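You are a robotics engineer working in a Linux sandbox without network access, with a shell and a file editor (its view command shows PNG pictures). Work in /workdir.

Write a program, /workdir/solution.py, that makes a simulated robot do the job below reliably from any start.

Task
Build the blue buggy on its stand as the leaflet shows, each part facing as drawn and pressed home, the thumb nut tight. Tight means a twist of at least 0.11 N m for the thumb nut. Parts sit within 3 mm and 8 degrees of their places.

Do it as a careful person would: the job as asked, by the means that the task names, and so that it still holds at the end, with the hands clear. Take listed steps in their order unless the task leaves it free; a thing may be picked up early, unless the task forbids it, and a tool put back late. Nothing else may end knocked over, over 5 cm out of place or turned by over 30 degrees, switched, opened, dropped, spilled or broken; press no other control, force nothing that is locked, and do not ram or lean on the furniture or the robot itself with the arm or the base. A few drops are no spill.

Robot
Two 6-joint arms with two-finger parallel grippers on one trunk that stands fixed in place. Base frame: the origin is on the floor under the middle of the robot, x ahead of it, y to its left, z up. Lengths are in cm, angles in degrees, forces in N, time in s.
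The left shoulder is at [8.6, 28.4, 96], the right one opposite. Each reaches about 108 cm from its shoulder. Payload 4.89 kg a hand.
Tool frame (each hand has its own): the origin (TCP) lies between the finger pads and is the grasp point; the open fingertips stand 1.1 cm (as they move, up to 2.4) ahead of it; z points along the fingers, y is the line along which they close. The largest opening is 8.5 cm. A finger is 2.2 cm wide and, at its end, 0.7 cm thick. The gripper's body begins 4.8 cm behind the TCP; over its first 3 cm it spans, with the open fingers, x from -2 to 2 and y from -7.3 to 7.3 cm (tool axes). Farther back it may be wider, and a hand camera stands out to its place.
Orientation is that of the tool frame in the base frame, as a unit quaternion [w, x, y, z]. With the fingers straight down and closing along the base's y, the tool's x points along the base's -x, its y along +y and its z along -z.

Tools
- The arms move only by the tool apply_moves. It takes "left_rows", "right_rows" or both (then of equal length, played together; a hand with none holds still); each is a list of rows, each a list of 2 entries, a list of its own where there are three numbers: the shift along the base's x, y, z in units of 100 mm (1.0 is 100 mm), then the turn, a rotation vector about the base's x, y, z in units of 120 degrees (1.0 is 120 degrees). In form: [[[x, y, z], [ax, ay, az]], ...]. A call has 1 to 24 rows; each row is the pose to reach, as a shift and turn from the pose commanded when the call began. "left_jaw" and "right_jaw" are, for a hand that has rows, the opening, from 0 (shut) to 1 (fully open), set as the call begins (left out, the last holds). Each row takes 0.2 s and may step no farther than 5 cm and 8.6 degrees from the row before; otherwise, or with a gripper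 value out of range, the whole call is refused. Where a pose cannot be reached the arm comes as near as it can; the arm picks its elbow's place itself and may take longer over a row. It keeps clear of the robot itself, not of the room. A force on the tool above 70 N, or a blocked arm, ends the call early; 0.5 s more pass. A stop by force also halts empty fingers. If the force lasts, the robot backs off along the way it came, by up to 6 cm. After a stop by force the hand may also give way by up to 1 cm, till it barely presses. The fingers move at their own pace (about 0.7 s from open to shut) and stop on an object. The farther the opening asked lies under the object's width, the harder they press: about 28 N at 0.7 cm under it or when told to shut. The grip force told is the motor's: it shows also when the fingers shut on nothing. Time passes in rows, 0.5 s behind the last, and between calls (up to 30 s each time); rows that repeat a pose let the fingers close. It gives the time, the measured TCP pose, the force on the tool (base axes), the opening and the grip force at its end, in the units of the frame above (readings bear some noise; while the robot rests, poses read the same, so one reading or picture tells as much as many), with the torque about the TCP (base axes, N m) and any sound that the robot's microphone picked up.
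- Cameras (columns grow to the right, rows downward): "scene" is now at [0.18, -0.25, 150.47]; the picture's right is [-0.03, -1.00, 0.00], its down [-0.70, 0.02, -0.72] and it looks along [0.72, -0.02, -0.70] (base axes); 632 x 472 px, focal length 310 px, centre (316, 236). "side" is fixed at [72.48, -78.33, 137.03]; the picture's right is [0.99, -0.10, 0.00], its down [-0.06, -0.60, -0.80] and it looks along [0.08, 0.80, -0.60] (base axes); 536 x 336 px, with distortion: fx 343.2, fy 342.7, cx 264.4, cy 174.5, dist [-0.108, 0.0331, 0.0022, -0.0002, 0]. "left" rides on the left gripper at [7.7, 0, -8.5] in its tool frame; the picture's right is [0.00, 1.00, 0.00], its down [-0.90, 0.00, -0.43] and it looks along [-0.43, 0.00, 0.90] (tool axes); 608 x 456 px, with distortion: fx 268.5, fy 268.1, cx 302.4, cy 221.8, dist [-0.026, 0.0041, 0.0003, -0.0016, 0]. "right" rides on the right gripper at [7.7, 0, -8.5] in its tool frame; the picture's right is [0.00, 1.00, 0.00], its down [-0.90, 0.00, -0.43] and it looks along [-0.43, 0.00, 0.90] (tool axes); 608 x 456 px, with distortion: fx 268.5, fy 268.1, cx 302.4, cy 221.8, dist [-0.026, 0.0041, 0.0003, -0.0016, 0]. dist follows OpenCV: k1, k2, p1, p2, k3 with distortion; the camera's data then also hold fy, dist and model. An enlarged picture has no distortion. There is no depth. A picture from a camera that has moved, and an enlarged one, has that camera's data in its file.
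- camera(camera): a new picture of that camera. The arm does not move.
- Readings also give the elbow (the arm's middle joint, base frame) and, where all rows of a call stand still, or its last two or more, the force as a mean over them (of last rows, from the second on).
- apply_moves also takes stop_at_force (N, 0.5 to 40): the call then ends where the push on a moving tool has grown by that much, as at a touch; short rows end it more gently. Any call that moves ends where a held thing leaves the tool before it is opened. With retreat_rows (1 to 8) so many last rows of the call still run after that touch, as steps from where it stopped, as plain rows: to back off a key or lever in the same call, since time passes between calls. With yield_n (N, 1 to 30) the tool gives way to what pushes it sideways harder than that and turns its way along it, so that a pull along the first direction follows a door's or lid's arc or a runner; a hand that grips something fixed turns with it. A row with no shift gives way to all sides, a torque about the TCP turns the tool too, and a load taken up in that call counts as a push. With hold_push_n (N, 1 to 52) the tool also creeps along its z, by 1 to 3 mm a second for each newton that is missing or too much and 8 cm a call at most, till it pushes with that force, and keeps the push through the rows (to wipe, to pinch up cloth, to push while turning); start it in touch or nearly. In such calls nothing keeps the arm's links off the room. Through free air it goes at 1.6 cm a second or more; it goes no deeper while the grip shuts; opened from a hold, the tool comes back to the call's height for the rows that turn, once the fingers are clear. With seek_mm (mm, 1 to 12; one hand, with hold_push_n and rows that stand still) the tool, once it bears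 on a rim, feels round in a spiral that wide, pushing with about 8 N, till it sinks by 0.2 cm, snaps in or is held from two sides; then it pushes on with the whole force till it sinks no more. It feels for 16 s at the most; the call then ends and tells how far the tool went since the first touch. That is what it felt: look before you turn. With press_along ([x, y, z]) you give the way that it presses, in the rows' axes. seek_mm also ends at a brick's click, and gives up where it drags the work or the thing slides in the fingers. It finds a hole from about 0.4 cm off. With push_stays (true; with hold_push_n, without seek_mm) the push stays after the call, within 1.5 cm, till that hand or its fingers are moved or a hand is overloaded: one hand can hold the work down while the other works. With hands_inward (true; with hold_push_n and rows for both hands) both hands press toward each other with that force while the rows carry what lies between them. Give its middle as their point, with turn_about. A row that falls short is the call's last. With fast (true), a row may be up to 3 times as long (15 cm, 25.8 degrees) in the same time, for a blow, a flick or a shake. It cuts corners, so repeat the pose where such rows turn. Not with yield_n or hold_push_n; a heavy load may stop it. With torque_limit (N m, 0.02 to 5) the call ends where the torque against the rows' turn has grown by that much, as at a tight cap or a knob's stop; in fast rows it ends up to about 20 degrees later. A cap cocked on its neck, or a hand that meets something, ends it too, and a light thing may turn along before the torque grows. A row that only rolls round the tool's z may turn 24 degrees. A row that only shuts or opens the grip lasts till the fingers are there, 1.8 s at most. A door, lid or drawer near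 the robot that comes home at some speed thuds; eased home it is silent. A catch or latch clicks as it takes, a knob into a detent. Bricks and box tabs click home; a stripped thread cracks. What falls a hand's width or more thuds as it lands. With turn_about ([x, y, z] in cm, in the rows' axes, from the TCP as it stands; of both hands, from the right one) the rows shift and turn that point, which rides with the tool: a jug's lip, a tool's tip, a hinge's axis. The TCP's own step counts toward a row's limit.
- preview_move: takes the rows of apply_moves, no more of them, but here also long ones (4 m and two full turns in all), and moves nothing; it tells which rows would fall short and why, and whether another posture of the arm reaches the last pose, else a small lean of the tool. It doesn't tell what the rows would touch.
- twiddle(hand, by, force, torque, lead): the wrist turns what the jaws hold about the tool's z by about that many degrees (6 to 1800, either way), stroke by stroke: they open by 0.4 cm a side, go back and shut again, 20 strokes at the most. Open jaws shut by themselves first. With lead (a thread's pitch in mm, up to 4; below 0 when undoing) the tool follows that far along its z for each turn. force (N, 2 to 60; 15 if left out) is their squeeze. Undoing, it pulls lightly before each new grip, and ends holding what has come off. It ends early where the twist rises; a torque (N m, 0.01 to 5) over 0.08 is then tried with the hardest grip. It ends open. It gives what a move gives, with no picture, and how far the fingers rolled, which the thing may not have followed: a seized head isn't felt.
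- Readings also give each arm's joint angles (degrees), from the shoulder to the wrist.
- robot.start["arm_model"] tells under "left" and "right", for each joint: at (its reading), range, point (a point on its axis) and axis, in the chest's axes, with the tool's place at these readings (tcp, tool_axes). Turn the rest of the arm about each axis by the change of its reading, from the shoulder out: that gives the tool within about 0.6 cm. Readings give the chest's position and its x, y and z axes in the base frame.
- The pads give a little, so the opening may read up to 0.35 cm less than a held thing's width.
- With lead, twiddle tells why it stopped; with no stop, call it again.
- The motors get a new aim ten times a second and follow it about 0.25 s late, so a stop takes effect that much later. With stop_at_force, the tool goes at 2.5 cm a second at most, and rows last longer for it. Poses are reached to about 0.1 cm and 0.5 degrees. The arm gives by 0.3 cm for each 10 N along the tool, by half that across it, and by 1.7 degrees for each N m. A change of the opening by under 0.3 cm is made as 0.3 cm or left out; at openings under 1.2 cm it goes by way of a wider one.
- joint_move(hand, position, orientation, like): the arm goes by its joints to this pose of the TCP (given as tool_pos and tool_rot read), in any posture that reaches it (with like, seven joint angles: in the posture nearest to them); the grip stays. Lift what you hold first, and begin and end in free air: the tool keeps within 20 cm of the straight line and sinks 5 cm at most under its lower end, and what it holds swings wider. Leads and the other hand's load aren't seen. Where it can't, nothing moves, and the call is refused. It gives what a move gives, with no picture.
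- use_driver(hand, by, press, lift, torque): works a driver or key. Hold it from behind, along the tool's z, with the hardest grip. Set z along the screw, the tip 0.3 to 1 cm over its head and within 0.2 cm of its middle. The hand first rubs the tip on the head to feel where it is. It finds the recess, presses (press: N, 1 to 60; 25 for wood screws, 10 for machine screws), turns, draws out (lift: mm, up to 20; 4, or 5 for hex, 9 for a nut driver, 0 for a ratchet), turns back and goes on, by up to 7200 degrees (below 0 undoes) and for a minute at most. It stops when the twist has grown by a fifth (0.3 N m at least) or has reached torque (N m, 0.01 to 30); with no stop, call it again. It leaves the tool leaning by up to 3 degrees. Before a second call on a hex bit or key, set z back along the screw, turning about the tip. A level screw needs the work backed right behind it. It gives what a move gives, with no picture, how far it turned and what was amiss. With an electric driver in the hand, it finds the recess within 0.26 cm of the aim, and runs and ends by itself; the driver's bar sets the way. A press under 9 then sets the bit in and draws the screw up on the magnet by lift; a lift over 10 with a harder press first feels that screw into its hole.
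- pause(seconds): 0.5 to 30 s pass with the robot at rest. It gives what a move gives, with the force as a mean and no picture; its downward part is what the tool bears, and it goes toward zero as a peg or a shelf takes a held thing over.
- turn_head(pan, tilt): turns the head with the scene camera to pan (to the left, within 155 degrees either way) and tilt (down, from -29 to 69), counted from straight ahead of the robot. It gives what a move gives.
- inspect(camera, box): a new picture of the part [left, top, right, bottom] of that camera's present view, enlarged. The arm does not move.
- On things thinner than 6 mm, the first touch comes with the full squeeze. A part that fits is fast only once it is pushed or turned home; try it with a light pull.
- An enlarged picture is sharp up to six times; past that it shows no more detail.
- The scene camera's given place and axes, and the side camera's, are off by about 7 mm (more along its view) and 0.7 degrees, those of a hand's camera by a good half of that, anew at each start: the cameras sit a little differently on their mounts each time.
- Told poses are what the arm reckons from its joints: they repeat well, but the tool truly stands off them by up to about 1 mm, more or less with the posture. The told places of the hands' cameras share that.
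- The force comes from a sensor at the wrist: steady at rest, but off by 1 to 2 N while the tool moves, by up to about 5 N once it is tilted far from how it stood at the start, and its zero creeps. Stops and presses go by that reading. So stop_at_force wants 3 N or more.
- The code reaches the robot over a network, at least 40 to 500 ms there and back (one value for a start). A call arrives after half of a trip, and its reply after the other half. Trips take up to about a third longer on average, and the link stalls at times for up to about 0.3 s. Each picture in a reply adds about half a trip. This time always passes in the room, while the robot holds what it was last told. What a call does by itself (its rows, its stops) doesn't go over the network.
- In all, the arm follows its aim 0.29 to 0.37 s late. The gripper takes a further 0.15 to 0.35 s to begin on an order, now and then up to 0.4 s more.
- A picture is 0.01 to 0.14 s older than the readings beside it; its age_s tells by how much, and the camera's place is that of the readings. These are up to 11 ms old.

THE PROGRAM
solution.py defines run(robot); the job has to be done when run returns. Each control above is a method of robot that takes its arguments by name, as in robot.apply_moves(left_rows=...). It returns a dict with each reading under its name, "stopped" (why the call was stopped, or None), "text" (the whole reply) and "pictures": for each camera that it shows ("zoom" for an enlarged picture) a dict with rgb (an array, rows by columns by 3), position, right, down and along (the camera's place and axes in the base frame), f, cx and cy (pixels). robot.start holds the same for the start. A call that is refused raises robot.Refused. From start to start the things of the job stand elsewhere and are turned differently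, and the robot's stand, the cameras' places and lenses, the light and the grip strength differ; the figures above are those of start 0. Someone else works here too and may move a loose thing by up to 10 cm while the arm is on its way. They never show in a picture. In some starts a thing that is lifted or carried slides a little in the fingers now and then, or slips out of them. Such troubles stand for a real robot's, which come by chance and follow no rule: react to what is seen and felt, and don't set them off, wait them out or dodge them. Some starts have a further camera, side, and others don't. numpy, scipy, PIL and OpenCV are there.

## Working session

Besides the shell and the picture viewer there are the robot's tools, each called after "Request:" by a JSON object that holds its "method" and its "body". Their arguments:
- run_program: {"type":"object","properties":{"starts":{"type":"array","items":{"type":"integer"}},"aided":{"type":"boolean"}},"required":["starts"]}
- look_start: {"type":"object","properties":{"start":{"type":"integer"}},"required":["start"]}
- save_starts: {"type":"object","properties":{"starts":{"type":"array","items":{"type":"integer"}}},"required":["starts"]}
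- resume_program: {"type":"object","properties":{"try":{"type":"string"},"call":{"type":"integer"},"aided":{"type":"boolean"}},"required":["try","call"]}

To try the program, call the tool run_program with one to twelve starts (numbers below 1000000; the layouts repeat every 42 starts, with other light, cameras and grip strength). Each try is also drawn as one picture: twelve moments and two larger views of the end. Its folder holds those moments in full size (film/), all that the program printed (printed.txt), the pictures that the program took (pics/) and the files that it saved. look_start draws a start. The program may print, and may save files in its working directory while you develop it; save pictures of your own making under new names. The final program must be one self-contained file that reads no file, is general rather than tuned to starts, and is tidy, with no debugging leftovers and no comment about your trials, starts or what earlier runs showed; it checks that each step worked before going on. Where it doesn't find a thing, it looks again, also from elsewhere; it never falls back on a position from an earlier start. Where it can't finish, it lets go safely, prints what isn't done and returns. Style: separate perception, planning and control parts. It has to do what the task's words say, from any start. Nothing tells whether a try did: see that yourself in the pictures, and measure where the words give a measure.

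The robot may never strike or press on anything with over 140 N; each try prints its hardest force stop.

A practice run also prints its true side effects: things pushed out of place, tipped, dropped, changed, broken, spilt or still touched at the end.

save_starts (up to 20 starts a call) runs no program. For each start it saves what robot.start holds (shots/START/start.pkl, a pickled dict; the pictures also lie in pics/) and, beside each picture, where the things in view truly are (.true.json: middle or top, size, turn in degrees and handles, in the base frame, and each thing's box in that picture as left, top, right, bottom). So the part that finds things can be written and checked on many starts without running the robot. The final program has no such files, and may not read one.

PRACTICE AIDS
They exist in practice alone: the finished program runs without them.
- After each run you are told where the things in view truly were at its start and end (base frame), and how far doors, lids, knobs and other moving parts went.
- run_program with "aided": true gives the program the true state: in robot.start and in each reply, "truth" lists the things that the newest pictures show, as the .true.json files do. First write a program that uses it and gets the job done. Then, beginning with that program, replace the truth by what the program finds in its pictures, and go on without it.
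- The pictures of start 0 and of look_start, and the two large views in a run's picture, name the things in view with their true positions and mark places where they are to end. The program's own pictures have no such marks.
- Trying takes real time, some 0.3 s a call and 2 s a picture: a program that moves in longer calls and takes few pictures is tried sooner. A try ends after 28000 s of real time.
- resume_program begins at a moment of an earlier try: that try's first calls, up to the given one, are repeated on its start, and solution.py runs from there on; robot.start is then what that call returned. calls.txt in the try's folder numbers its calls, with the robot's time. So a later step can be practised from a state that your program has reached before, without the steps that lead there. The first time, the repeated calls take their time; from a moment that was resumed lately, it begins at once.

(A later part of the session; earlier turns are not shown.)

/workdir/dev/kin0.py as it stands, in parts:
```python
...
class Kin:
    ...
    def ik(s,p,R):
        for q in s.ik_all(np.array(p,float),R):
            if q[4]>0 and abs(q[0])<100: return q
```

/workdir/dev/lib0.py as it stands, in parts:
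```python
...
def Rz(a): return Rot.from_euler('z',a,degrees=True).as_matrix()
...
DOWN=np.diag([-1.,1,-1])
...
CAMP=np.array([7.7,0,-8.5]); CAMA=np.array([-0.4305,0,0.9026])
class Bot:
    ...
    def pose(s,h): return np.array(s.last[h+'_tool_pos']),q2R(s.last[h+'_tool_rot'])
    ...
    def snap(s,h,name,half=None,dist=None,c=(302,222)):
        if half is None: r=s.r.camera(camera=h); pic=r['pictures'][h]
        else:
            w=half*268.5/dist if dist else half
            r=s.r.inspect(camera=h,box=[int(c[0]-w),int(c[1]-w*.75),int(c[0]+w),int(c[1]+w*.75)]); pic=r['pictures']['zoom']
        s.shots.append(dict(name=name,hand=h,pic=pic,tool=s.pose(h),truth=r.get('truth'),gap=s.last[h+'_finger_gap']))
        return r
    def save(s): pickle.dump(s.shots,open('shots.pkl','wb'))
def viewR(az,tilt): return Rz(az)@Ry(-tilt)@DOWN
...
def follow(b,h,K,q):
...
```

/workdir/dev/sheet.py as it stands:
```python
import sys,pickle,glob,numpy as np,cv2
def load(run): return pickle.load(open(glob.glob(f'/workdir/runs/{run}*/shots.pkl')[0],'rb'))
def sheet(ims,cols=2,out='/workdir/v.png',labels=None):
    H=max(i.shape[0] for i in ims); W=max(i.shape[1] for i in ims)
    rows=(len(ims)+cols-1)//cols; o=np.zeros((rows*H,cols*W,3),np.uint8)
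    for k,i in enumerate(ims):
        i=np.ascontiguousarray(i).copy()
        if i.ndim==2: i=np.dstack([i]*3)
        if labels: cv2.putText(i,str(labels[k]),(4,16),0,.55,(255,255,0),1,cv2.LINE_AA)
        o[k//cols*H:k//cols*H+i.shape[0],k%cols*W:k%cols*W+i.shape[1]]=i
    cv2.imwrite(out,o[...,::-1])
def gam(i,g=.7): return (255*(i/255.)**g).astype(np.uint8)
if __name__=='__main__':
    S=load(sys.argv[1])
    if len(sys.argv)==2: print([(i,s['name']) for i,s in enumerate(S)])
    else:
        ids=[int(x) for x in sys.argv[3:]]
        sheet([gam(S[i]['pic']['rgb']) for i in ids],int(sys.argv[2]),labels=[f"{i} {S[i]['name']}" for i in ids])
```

View /workdir/v.png

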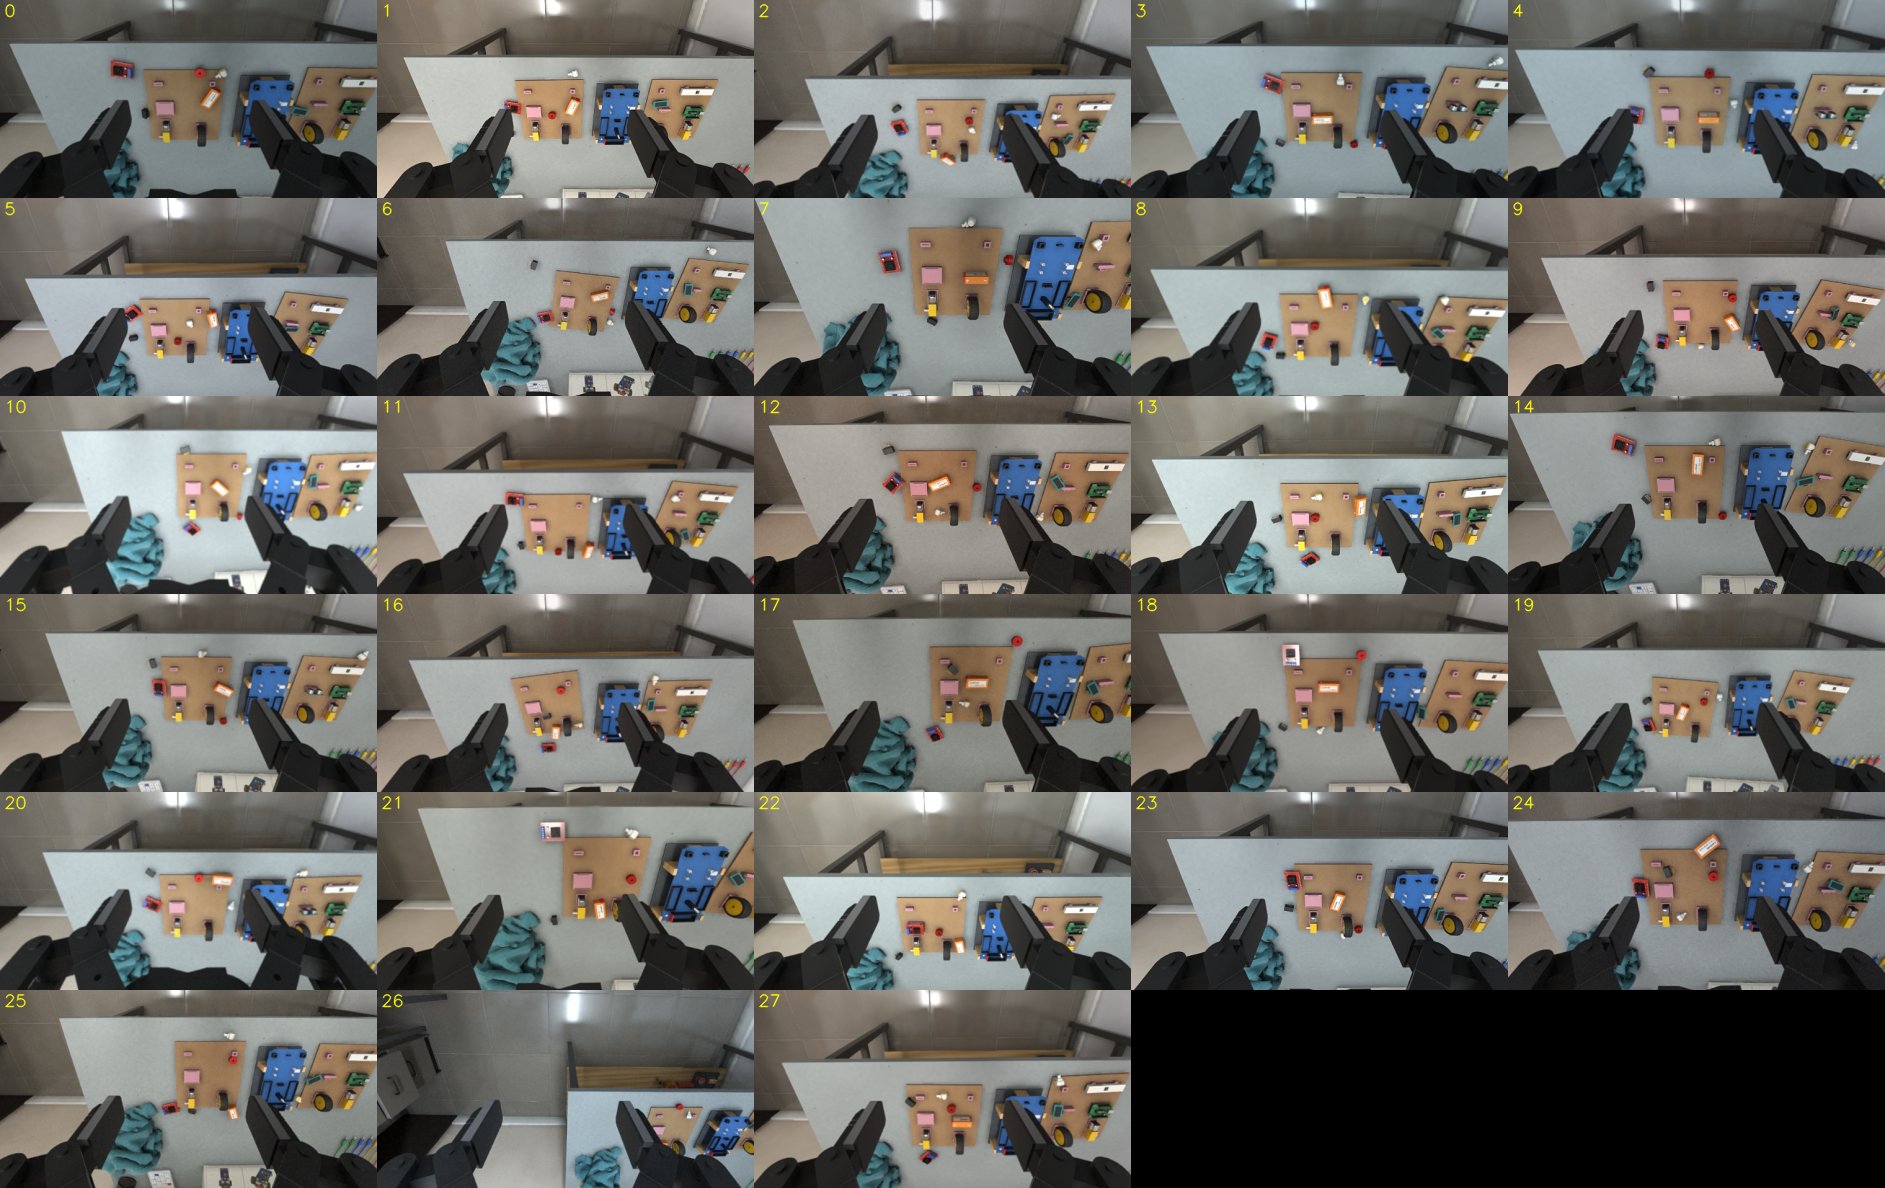

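Request:
{"method": "run_program", "body": {"starts": [10,21], "aided": true}}

```text
start 10: the program ran to its end; ended at 10 s after 8 calls; force stops 0; side effects: none; picture: runs/006_start10/film.png
truly, at the start (base frame, cm): gear motor middle [90.5, 30.3, 75.7], turned 177.0 degrees; gear motor middle [90.9, -20.9, 75.7], turned 3.0 degrees; motor clamp middle [75.5, 27.3, 75.8], turned -88.0 degrees; buggy wheel middle [91.1, 19.9, 77.4], turned 7.0 degrees; head lamp middle [91.4, 36.3, 74.7], turned 96.0 degrees; buggy wheel middle [91.0, -10.5, 77.4], turned 4.0 degrees; head lamp middle [77.4, -4.5, 75.1], turned 94.0 degrees; thumb nut middle [94.5, -4.4, 75.1], turned 141.0 degrees; orange battery pack middle [82.9, -12.1, 75.5], turned 47.0 degrees; kit controller middle [82.9, 29.2, 76.2], turned -88.0 degrees; driver shield middle [100.5, -20.5, 75.1], turned -135.0 degrees; distance sensor middle [81.0, 15.7, 75.3], turned -167.0 degrees; plug-in receiver middle [71.4, -22.4, 74.7], turned -74.0 degrees; chassis parts card middle [83.9, 24.1, 75.1], turned -88.0 degrees; power parts card middle [84.0, -15.0, 74.8], turned -90.0 degrees
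truly, at the end (base frame, cm): gear motor middle [90.5, 30.3, 75.7], turned 177.0 degrees; gear motor middle [90.9, -20.9, 75.7], turned 3.0 degrees; motor clamp middle [75.5, 27.3, 75.8], turned -88.0 degrees; buggy wheel middle [91.1, 19.9, 77.4], turned 7.0 degrees; head lamp middle [91.4, 36.3, 74.7], turned 96.0 degrees; buggy wheel middle [91.0, -10.5, 77.4], turned 4.0 degrees; head lamp middle [77.4, -4.5, 75.1], turned 94.0 degrees; thumb nut middle [94.5, -4.4, 75.1], turned 141.0 degrees; orange battery pack middle [82.9, -12.1, 75.5], turned 47.0 degrees; kit controller middle [82.9, 29.2, 76.2], turned -88.0 degrees; driver shield middle [100.5, -20.5, 75.1], turned -135.0 degrees; distance sensor middle [81.0, 15.7, 75.3], turned -167.0 degrees; plug-in receiver middle [71.4, -22.4, 74.7], turned -74.0 degrees

start 21: the program ran to its end; ended at 9 s after 8 calls; force stops 0; side effects: none; picture: runs/006_start21/film.png
truly, at the start (base frame, cm): gear motor middle [87.2, 25.7, 75.7], turned 165.0 degrees; gear motor middle [85.9, -25.9, 75.7], turned 5.0 degrees; motor clamp middle [71.9, 26.0, 75.8], turned -100.0 degrees; buggy wheel middle [85.4, 15.4, 77.4], turned -6.0 degrees; head lamp middle [86.0, 32.5, 74.7], turned 145.0 degrees; buggy wheel middle [86.0, -15.5, 77.4], turned 4.0 degrees; head lamp middle [66.4, -14.9, 74.8], turned -178.0 degrees; thumb nut middle [77.7, -13.3, 75.3], turned -40.0 degrees; orange battery pack middle [86.9, -20.2, 75.5], turned -169.0 degrees; kit controller middle [79.5, 26.3, 76.2], turned -100.0 degrees; driver shield middle [66.1, -32.1, 75.1], turned -90.0 degrees; distance sensor middle [77.5, 14.0, 75.5], turned 47.0 degrees; plug-in receiver middle [91.4, -33.0, 74.7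], turned -173.0 degrees; power parts card middle [79.0, -20.0, 74.8], turned -90.0 degrees; buggy chassis middle [78.3, 0.0, 79.8], turned -90.0 degrees; build stand middle [79.0, 0.0, 76.5], turned -90.0 degrees
truly, at the end (base frame, cm): gear motor middle [87.2, 25.7, 75.7], turned 165.0 degrees; gear motor middle [85.9, -25.9, 75.7], turned 5.0 degrees; motor clamp middle [71.9, 26.0, 75.8], turned -100.0 degrees; buggy wheel middle [85.4, 15.4, 77.4], turned -6.0 degrees; head lamp middle [86.0, 32.5, 74.7], turned 145.0 degrees; buggy wheel middle [86.0, -15.5, 77.4], turned 4.0 degrees; head lamp middle [66.4, -14.9, 74.8], turned -178.0 degrees; thumb nut middle [77.7, -13.3, 75.3], turned -40.0 degrees; orange battery pack middle [86.9, -20.2, 75.5], turned -169.0 degrees; kit controller middle [79.5, 26.3, 76.2], turned -100.0 degrees; driver shield middle [66.1, -32.1, 75.1], turned -90.0 degrees; distance sensor middle [77.5, 14.0, 75.5], turned 47.0 degrees; plug-in receiver middle [91.4, -33.0, 74.7], turned -173.0 degrees
```

```bash
cd /workdir; ls -l --time-style=full-iso runs/006*/calls.txt; python3 - <<'E'
import sys
sys.path.insert(0,'dev')
from sheet import *
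A=load('006_start10');B=load('006_start21')
sheet([s['pic']['rgb'] for s in (A[0],A[2],A[3],B[1],B[2],B[3])],3)
E
```

```text
-rw-r--r-- 1 agent agent 137 1970-01-01 00:00:00.000000000 +0000 runs/006_start10/calls.txt
-rw-r--r-- 1 agent agent 137 1970-01-01 00:00:00.000000000 +0000 runs/006_start21/calls.txt
```

View /workdir/v.png

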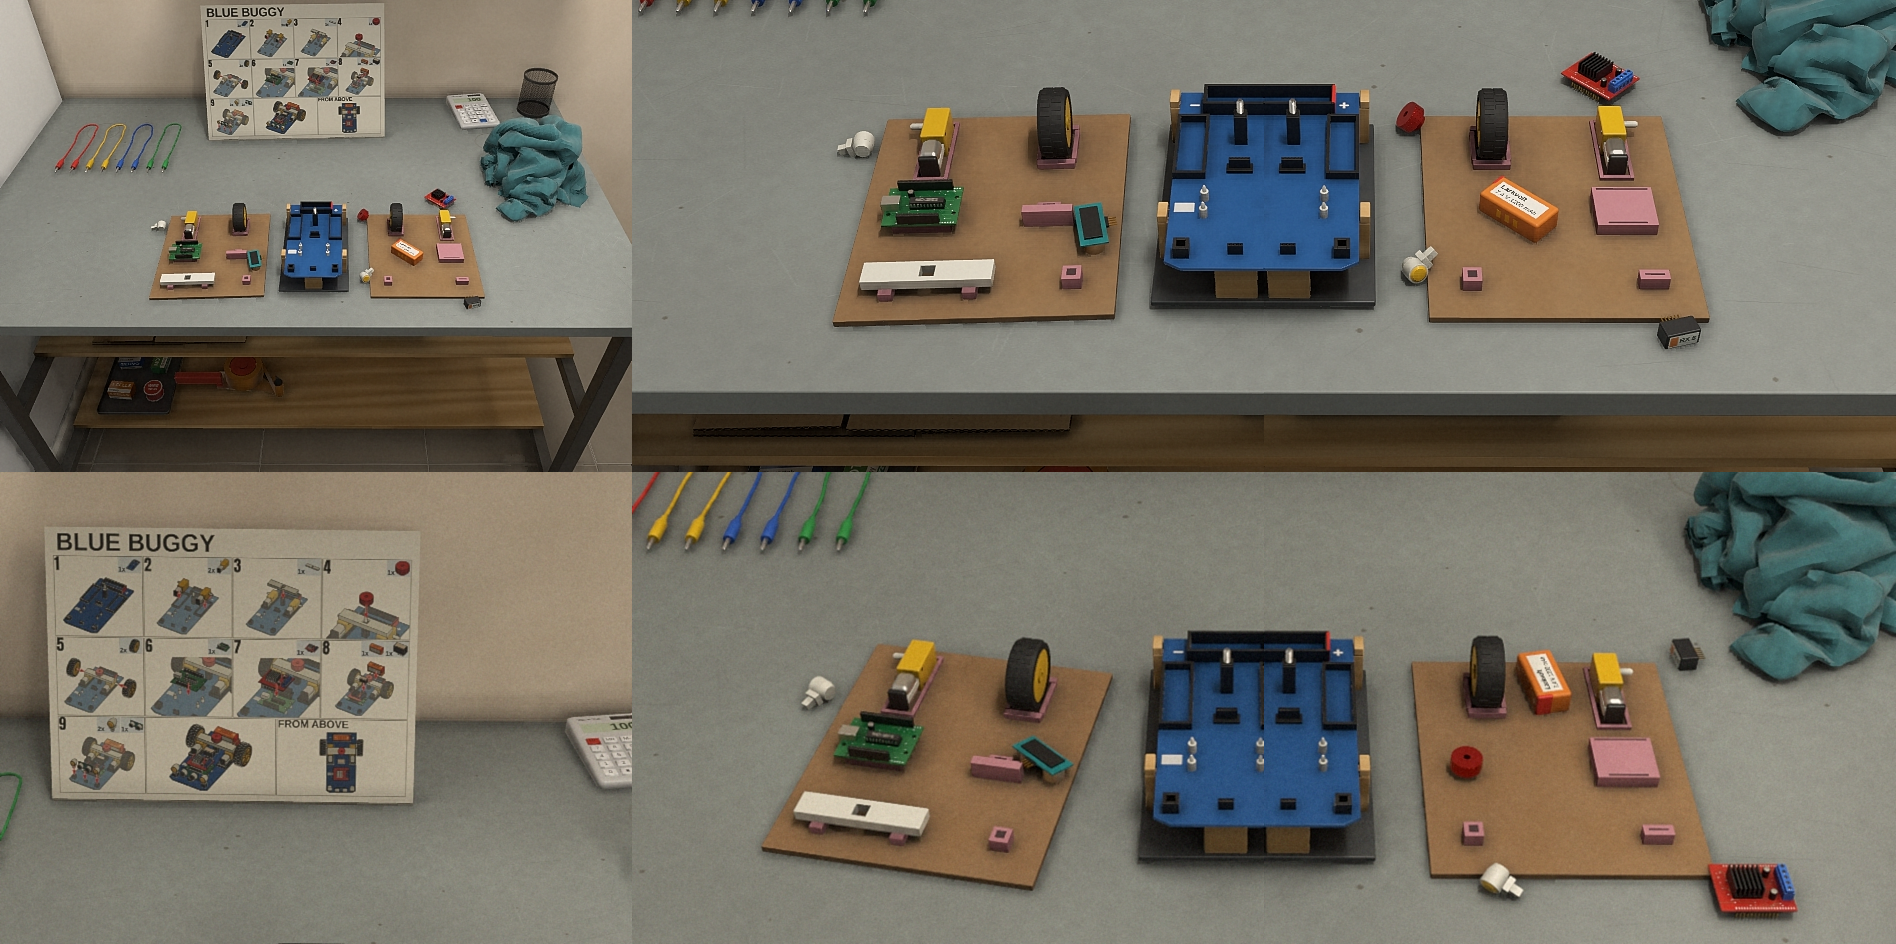

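```bash
cd /workdir; cat > dev/t1.py <<'E'
def run(robot):
    b=Bot(robot); st=robot.start
    K={h:Kin(st['arm_model'][h],np.array(st['chest position'])) for h in('left','right')}
    follow(b,'left',K['left'],K['left'].ik([55,50,106],DOWN))
    h='right'
    follow(b,h,K[h],K[h].ik([96,-5,98],viewR(0,40)))
    b.snap(h,'leaf')
    for c in [(245,150),(355,150),(245,225),(355,225),(245,300),(355,300)]:
        b.snap(h,'leaf',62,c=c)
    # fingers over the table
    follow(b,h,K[h],K[h].ik([70,-52,85],DOWN))
    for j in (1,.8,.65,.5,.3,.17,0):
        b.last=robot.apply_moves(right_rows=[[[0,0,0],[0,0,0]]]*4,right_jaw=j)
        print(j,b.last['right_finger_gap'],b.last['right_grasp_force'],b.last['clock'])
        b.snap(h,'f%g'%j); b.snap(h,'fz%g'%j,150,c=(302,310))
    # the right gripper seen by the left camera
    follow(b,h,K[h],K[h].ik([66,-8,92],DOWN))
    for j in (1,0.3,0):
      b.last=robot.apply_moves(right_rows=[[[0,0,0],[0,0,0]]]*4,right_jaw=j)
      for az in (0,90):
        follow(b,h,K[h],K[h].ik([66,-8,92],Rz(az)@DOWN))
        R=viewR(-90,55); p=np.array([66,-8,100])-R@CAMA*36-R@CAMP
        follow(b,'left',K['left'],K['left'].ik(p,R))
        b.snap('left','grip%g_%d'%(j,az),18,36); b.shots[-1]['other']=b.pose('right')
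    b.save()
E
cat dev/lib0.py dev/kin0.py dev/t1.py > solution.py
```

```text
(no output)
```

Request:
{"method": "run_program", "body": {"starts": [4]}}

```text
start 4: the program ran to its end; ended at 73 s after 56 calls; force stops 0; side effects: none; picture: runs/007_start4/film.png
truly, at the start (base frame, cm): gear motor middle [85.2, 20.5, 75.7], turned 173.0 degrees; gear motor middle [85.9, -30.9, 75.7], turned 3.0 degrees; motor clamp middle [70.1, 18.4, 75.8], turned -91.0 degrees; buggy wheel middle [85.2, 10.1, 77.4], turned 4.0 degrees; head lamp middle [89.4, 24.4, 75.3], turned 170.0 degrees; buggy wheel middle [86.0, -20.5, 77.4], turned 4.0 degrees; head lamp middle [75.1, -13.5, 74.7], turned 14.0 degrees; thumb nut middle [66.4, -20.4, 75.0], turned 23.0 degrees; orange battery pack middle [78.5, -20.2, 76.0], turned -90.0 degrees; kit controller middle [77.5, 19.8, 76.2], turned -91.0 degrees; driver shield middle [79.2, -40.0, 75.1], turned 167.0 degrees; distance sensor middle [76.9, 10.3, 76.6], turned -91.0 degrees; plug-in receiver middle [65.9, -35.0, 74.7], turned 130.0 degrees; chassis parts card middle [78.2, 14.7, 75.1], turned -91.0 degrees; power parts card middle [79.0, -25.0, 74.8], turned -90.0 degrees; buggy chassis middle [78.3, -5.0, 79.8], turned -90.0 degrees
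truly, at the end (base frame, cm): gear motor middle [85.2, 20.5, 75.7], turned 173.0 degrees; gear motor middle [85.9, -30.9, 75.7], turned 3.0 degrees; motor clamp middle [70.1, 18.4, 75.8], turned -91.0 degrees; buggy wheel middle [85.2, 10.1, 77.4], turned 4.0 degrees; head lamp middle [89.4, 24.4, 75.3], turned 170.0 degrees; buggy wheel middle [86.0, -20.5, 77.4], turned 4.0 degrees; head lamp middle [75.1, -13.5, 74.7], turned 14.0 degrees; thumb nut middle [66.4, -20.4, 75.0], turned 23.0 degrees; orange battery pack middle [78.5, -20.2, 76.0], turned -90.0 degrees; kit controller middle [77.5, 19.8, 76.2], turned -91.0 degrees; driver shield middle [79.2, -40.0, 75.1], turned 167.0 degrees; distance sensor middle [76.9, 10.3, 76.6], turned -91.0 degrees; plug-in receiver middle [65.9, -35.0, 74.7], turned 130.0 degrees; buggy chassis middle [78.3, -5.0, 79.8], turned -90.0 degrees; build stand middle [79.0, -5.0, 76.5], turned -90.0 degrees; power parts card middle [79.0, -25.0, 74.8], turned -90.0 degrees
1 8.52 0.0 18.7
0.8 6.84 0.0 20.9
0.65 5.52 0.1 23.2
0.5 4.23 0.1 25.5
0.3 2.52 0.1 27.9
0.17 1.44 0.1 30.1
0 0.0 24.4 32.4
```

```bash
cd /workdir; python3 dev/sheet.py 007; python3 dev/sheet.py 007 3 1 3 5 2 4 6; cp v.png v1.png; python3 dev/sheet.py 007 3 7 8 16 21 22 25
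```

```text
[(0, 'leaf'), (1, 'leaf'), (2, 'leaf'), (3, 'leaf'), (4, 'leaf'), (5, 'leaf'), (6, 'leaf'), (7, 'f1'), (8, 'fz1'), (9, 'f0.8'), (10, 'fz0.8'), (11, 'f0.65'), (12, 'fz0.65'), (13, 'f0.5'), (14, 'fz0.5'), (15, 'f0.3'), (16, 'fz0.3'), (17, 'f0.17'), (18, 'fz0.17'), (19, 'f0'), (20, 'fz0'), (21, 'grip1_0'), (22, 'grip1_90'), (23, 'grip0.3_0'), (24, 'grip0.3_90'), (25, 'grip0_0'), (26, 'grip0_90')]
```

View /workdir/v1.png

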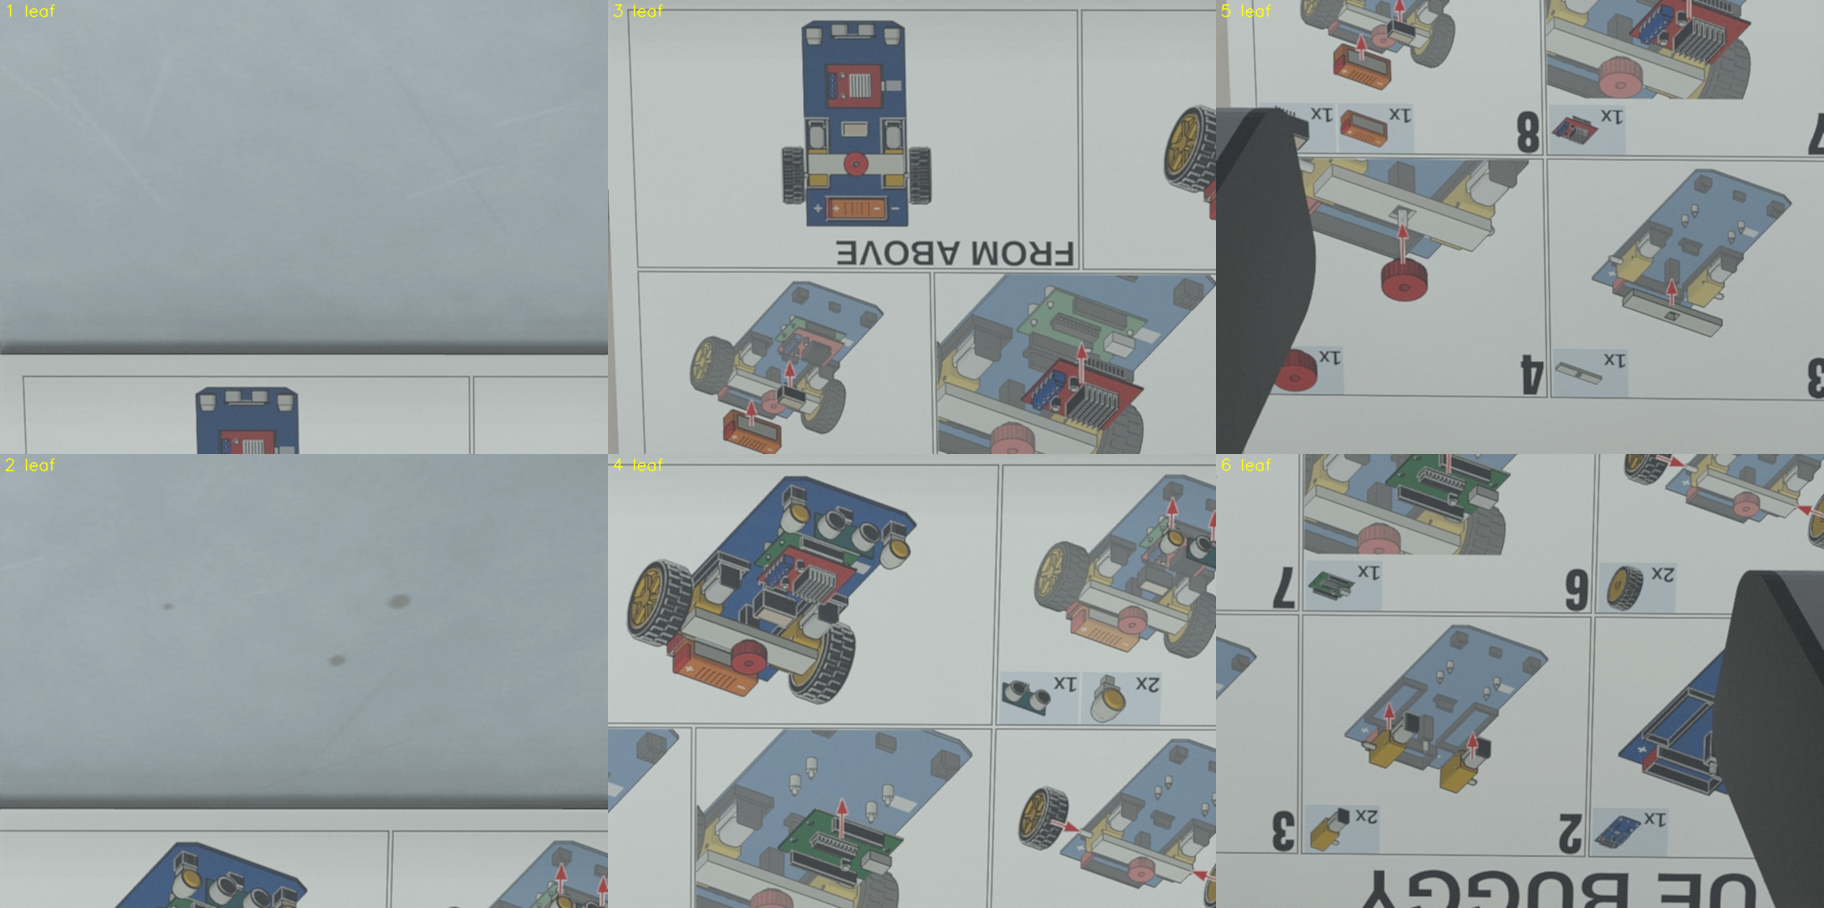

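View /workdir/v.png

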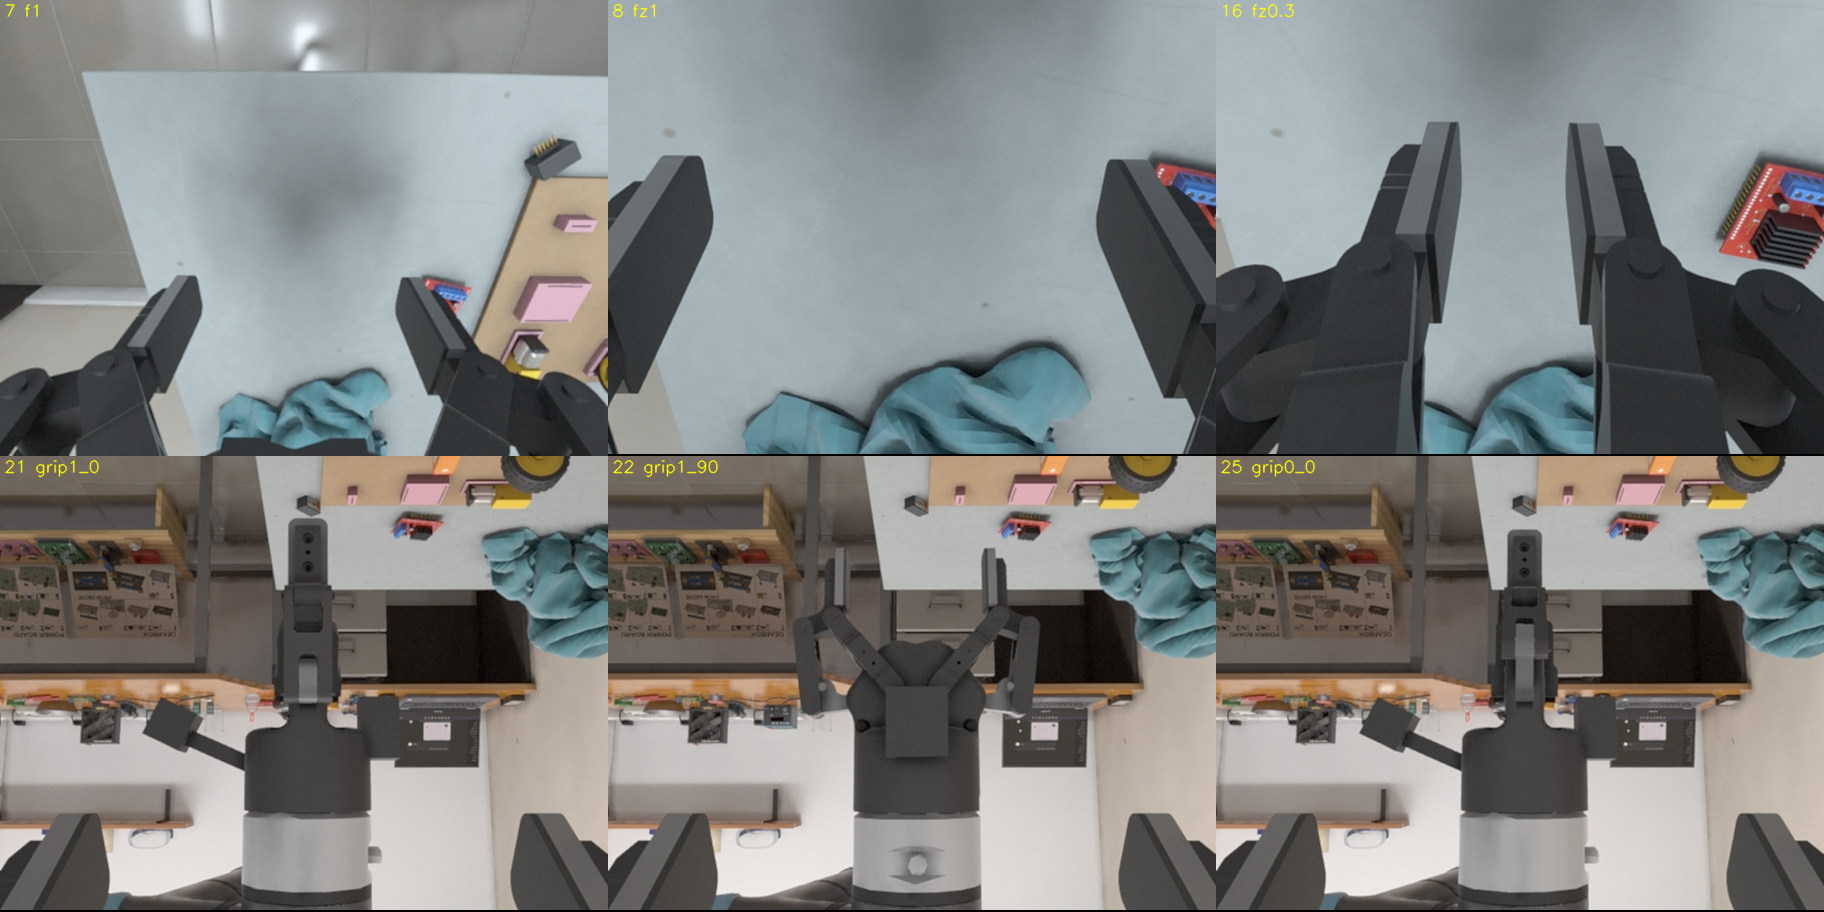

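```bash
cd /workdir; cat > dev/tri.py <<'E'
import sys; sys.path.insert(0,'/workdir/dev')
from sheet import *
from scipy.optimize import least_squares
from scipy.spatial.transform import Rotation as Rot
np.set_printoptions(precision=2,suppress=True,linewidth=200)
S=load('005')
def cam(i,d):
    p=S[i]['pic']; R=np.array([p['right'],p['down'],p['along']]).T
    return np.array(p['position'])+R@d[:3],R@Rot.from_rotvec(d[3:]).as_matrix(),p
def proj(i,d,X):
    t,R,p=cam(i,d); c=R.T@(X-t); return c[:2]/c[2]*p['f']+[p['cx'],p['cy']]
def px(u,v): return (u%608,v%454)
O={'tipFR':{0:(181,352),3:(231,671),6:(425,1068),1:(758,130),4:(1163,673)},'tipRR':{0:(186,403),3:(132,671),6:(418,975),1:(767,206),4:(1065,673),7:(1049,1280)},
'tipFL':{0:(416,353),3:(241,834),6:(174,1088),1:(1048,132)},'tipRL':{0:(410,404),3:(157,834),6:(166,995),1:(1038,207),7:(799,1301)},
'cR1':{0:(90,112),3:(525,573),6:(506,1327)},'cR2':{0:(33,141),3:(494,517),6:(559,1290)},'cL1':{0:(507,113),6:(138,1357)},'cL2':{0:(566,144),6:(78,1327)},
'patchFR':{0:(444,320),3:(226,808),6:(144,1073)},'patchRL':{0:(505,348),3:(187,846),6:(70,1031)},
'lampFR':{0:(59,186),3:(483,581)},'lampRL':{0:(126,229),3:(416,629)},'holeFR':{0:(74,196),3:(470,593)},
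'senFR':{0:(269,198),3:(439,726),6:(342,1261)},'senRL':{0:(327,210),3:(422,760),6:(289,1265)},
'bolt':{2:(1510,309),5:(1688,876),4:(696,870),7:(894,921),8:(1536,1333)},
'cradFR':{1:(656,262),4:(946,543),7:(1164,1157)},'cradFRi':{1:(780,262),4:(943,645),7:(1042,1166)},'cradRRi':{2:(1388,265),5:(1553,648),8:(1648,1168)},
'rxFR':{1:(865,313),4:(895,727),7:(953,1114)},'rxRL':{1:(944,323),4:(881,779),7:(871,1132)},'rxbFR':{1:(857,271),4:(910,692),7:(961,1140)},
'postFR':{2:(1482,231),4:(733,797),5:(1709,804)},'postfoot':{2:(1486,129),4:(746,696),5:(1695,702)},
'batFR':{2:(1365,305),5:(1515,648),8:(1675,1130)},'batRL':{2:(1655,379),5:(1404,850),8:(1356,1032)},
'plateRR':{2:(1292,346),8:(1752,985)},'plateRL':{2:(1740,349),8:(1270,1020)},
'plus':{2:(1337,300),5:(1449,573),8:(1702,1070)},'minus':{2:(1689,302),8:(1333,1099)},'gold':{5:(1456,714),8:(1518,1084)},
'stFR':{0:(26,310),3:(255,523-30)},}
del O['stFR']
names=list(O)
def res(x):
    r=[]
    for k,n in enumerate(names):
        for i,uv in O[n].items(): r+=list(proj(i,x[:6],x[6+3*k:9+3*k])-px(*uv))
    return np.array(r+list(x[:3]/.5)+list(x[3:6]/.01))
if __name__=='__main__':
    s=least_squares(res,np.r_[np.zeros(6),np.tile([78,-5,78.],len(names))],loss='soft_l1')
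    print(s.x[:3],np.degrees(s.x[3:6]),np.median(abs(s.fun)))
    for k,n in enumerate(names): print(n,s.x[6+3*k:9+3*k]-[78.3,-5,77.3],max(np.abs(proj(i,s.x[:6],s.x[6+3*k:9+3*k])-px(*uv)).max() for i,uv in O[n].items()).round(1))
    np.save('/workdir/dev/d_right.npy',s.x[:6])
E
python3 dev/tri.py
```

```text
[ 0.16 -0.13  0.26] [ 0.23 -0.1  -0.44] 0.4430077977081339
tipFR [-4.7  -2.54  2.65] 1.1
tipRR [-2.88 -2.54  2.66] 1.5
tipFL [-4.69  2.38  2.66] 1.0
tipRL [-2.88  2.37  2.65] 0.9
cR1 [-10.1   -3.88   1.39] 1.1
cR2 [-9.39 -5.06  1.34] 2.3
cL1 [-10.12   3.73   1.35] 0.5
cL2 [-9.39  4.92  1.37] 0.8
patchFR [-4.27  3.11  1.37] 0.8
patchRL [-3.28  4.57  1.36] 1.4
lampFR [-9.16 -4.44  2.33] 0.3
lampRL [-8.07 -3.33  2.36] 0.1
holeFR [-8.95 -4.2   2.37] 0.5
senFR [-8.72 -0.6   2.19] 17.3
senRL [-8.43  0.46  2.19] 3.4
bolt [ 3.82 -0.08  5.36] 1.9
cradFR [-0.67 -5.06  2.05] 1.5
cradFRi [-0.66 -2.6   2.  ] 2.3
cradRRi [ 6.3  -2.59  2.02] 2.1
rxFR [ 0.29 -0.9   2.52] 11.7
rxRL [0.54 0.69 2.54] 12.8
rxbFR [-0.03 -1.07  1.69] 1.8
postFR [ 3.31 -0.57  4.05] 1.5
postfoot [ 3.33 -0.58  1.4 ] 1.1
batFR [ 7.01 -3.08  2.52] 1.4
batRL [9.44 2.99 2.53] 0.9
plateRR [ 9.87 -5.1   1.31] 2.3
plateRL [9.96 4.97 1.25] 4.3
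plus [ 8.2  -3.9   1.37] 1.0
minus [8.22 3.73 1.35] 1.0
gold [ 8.23 -0.08  1.34] 0.4
```

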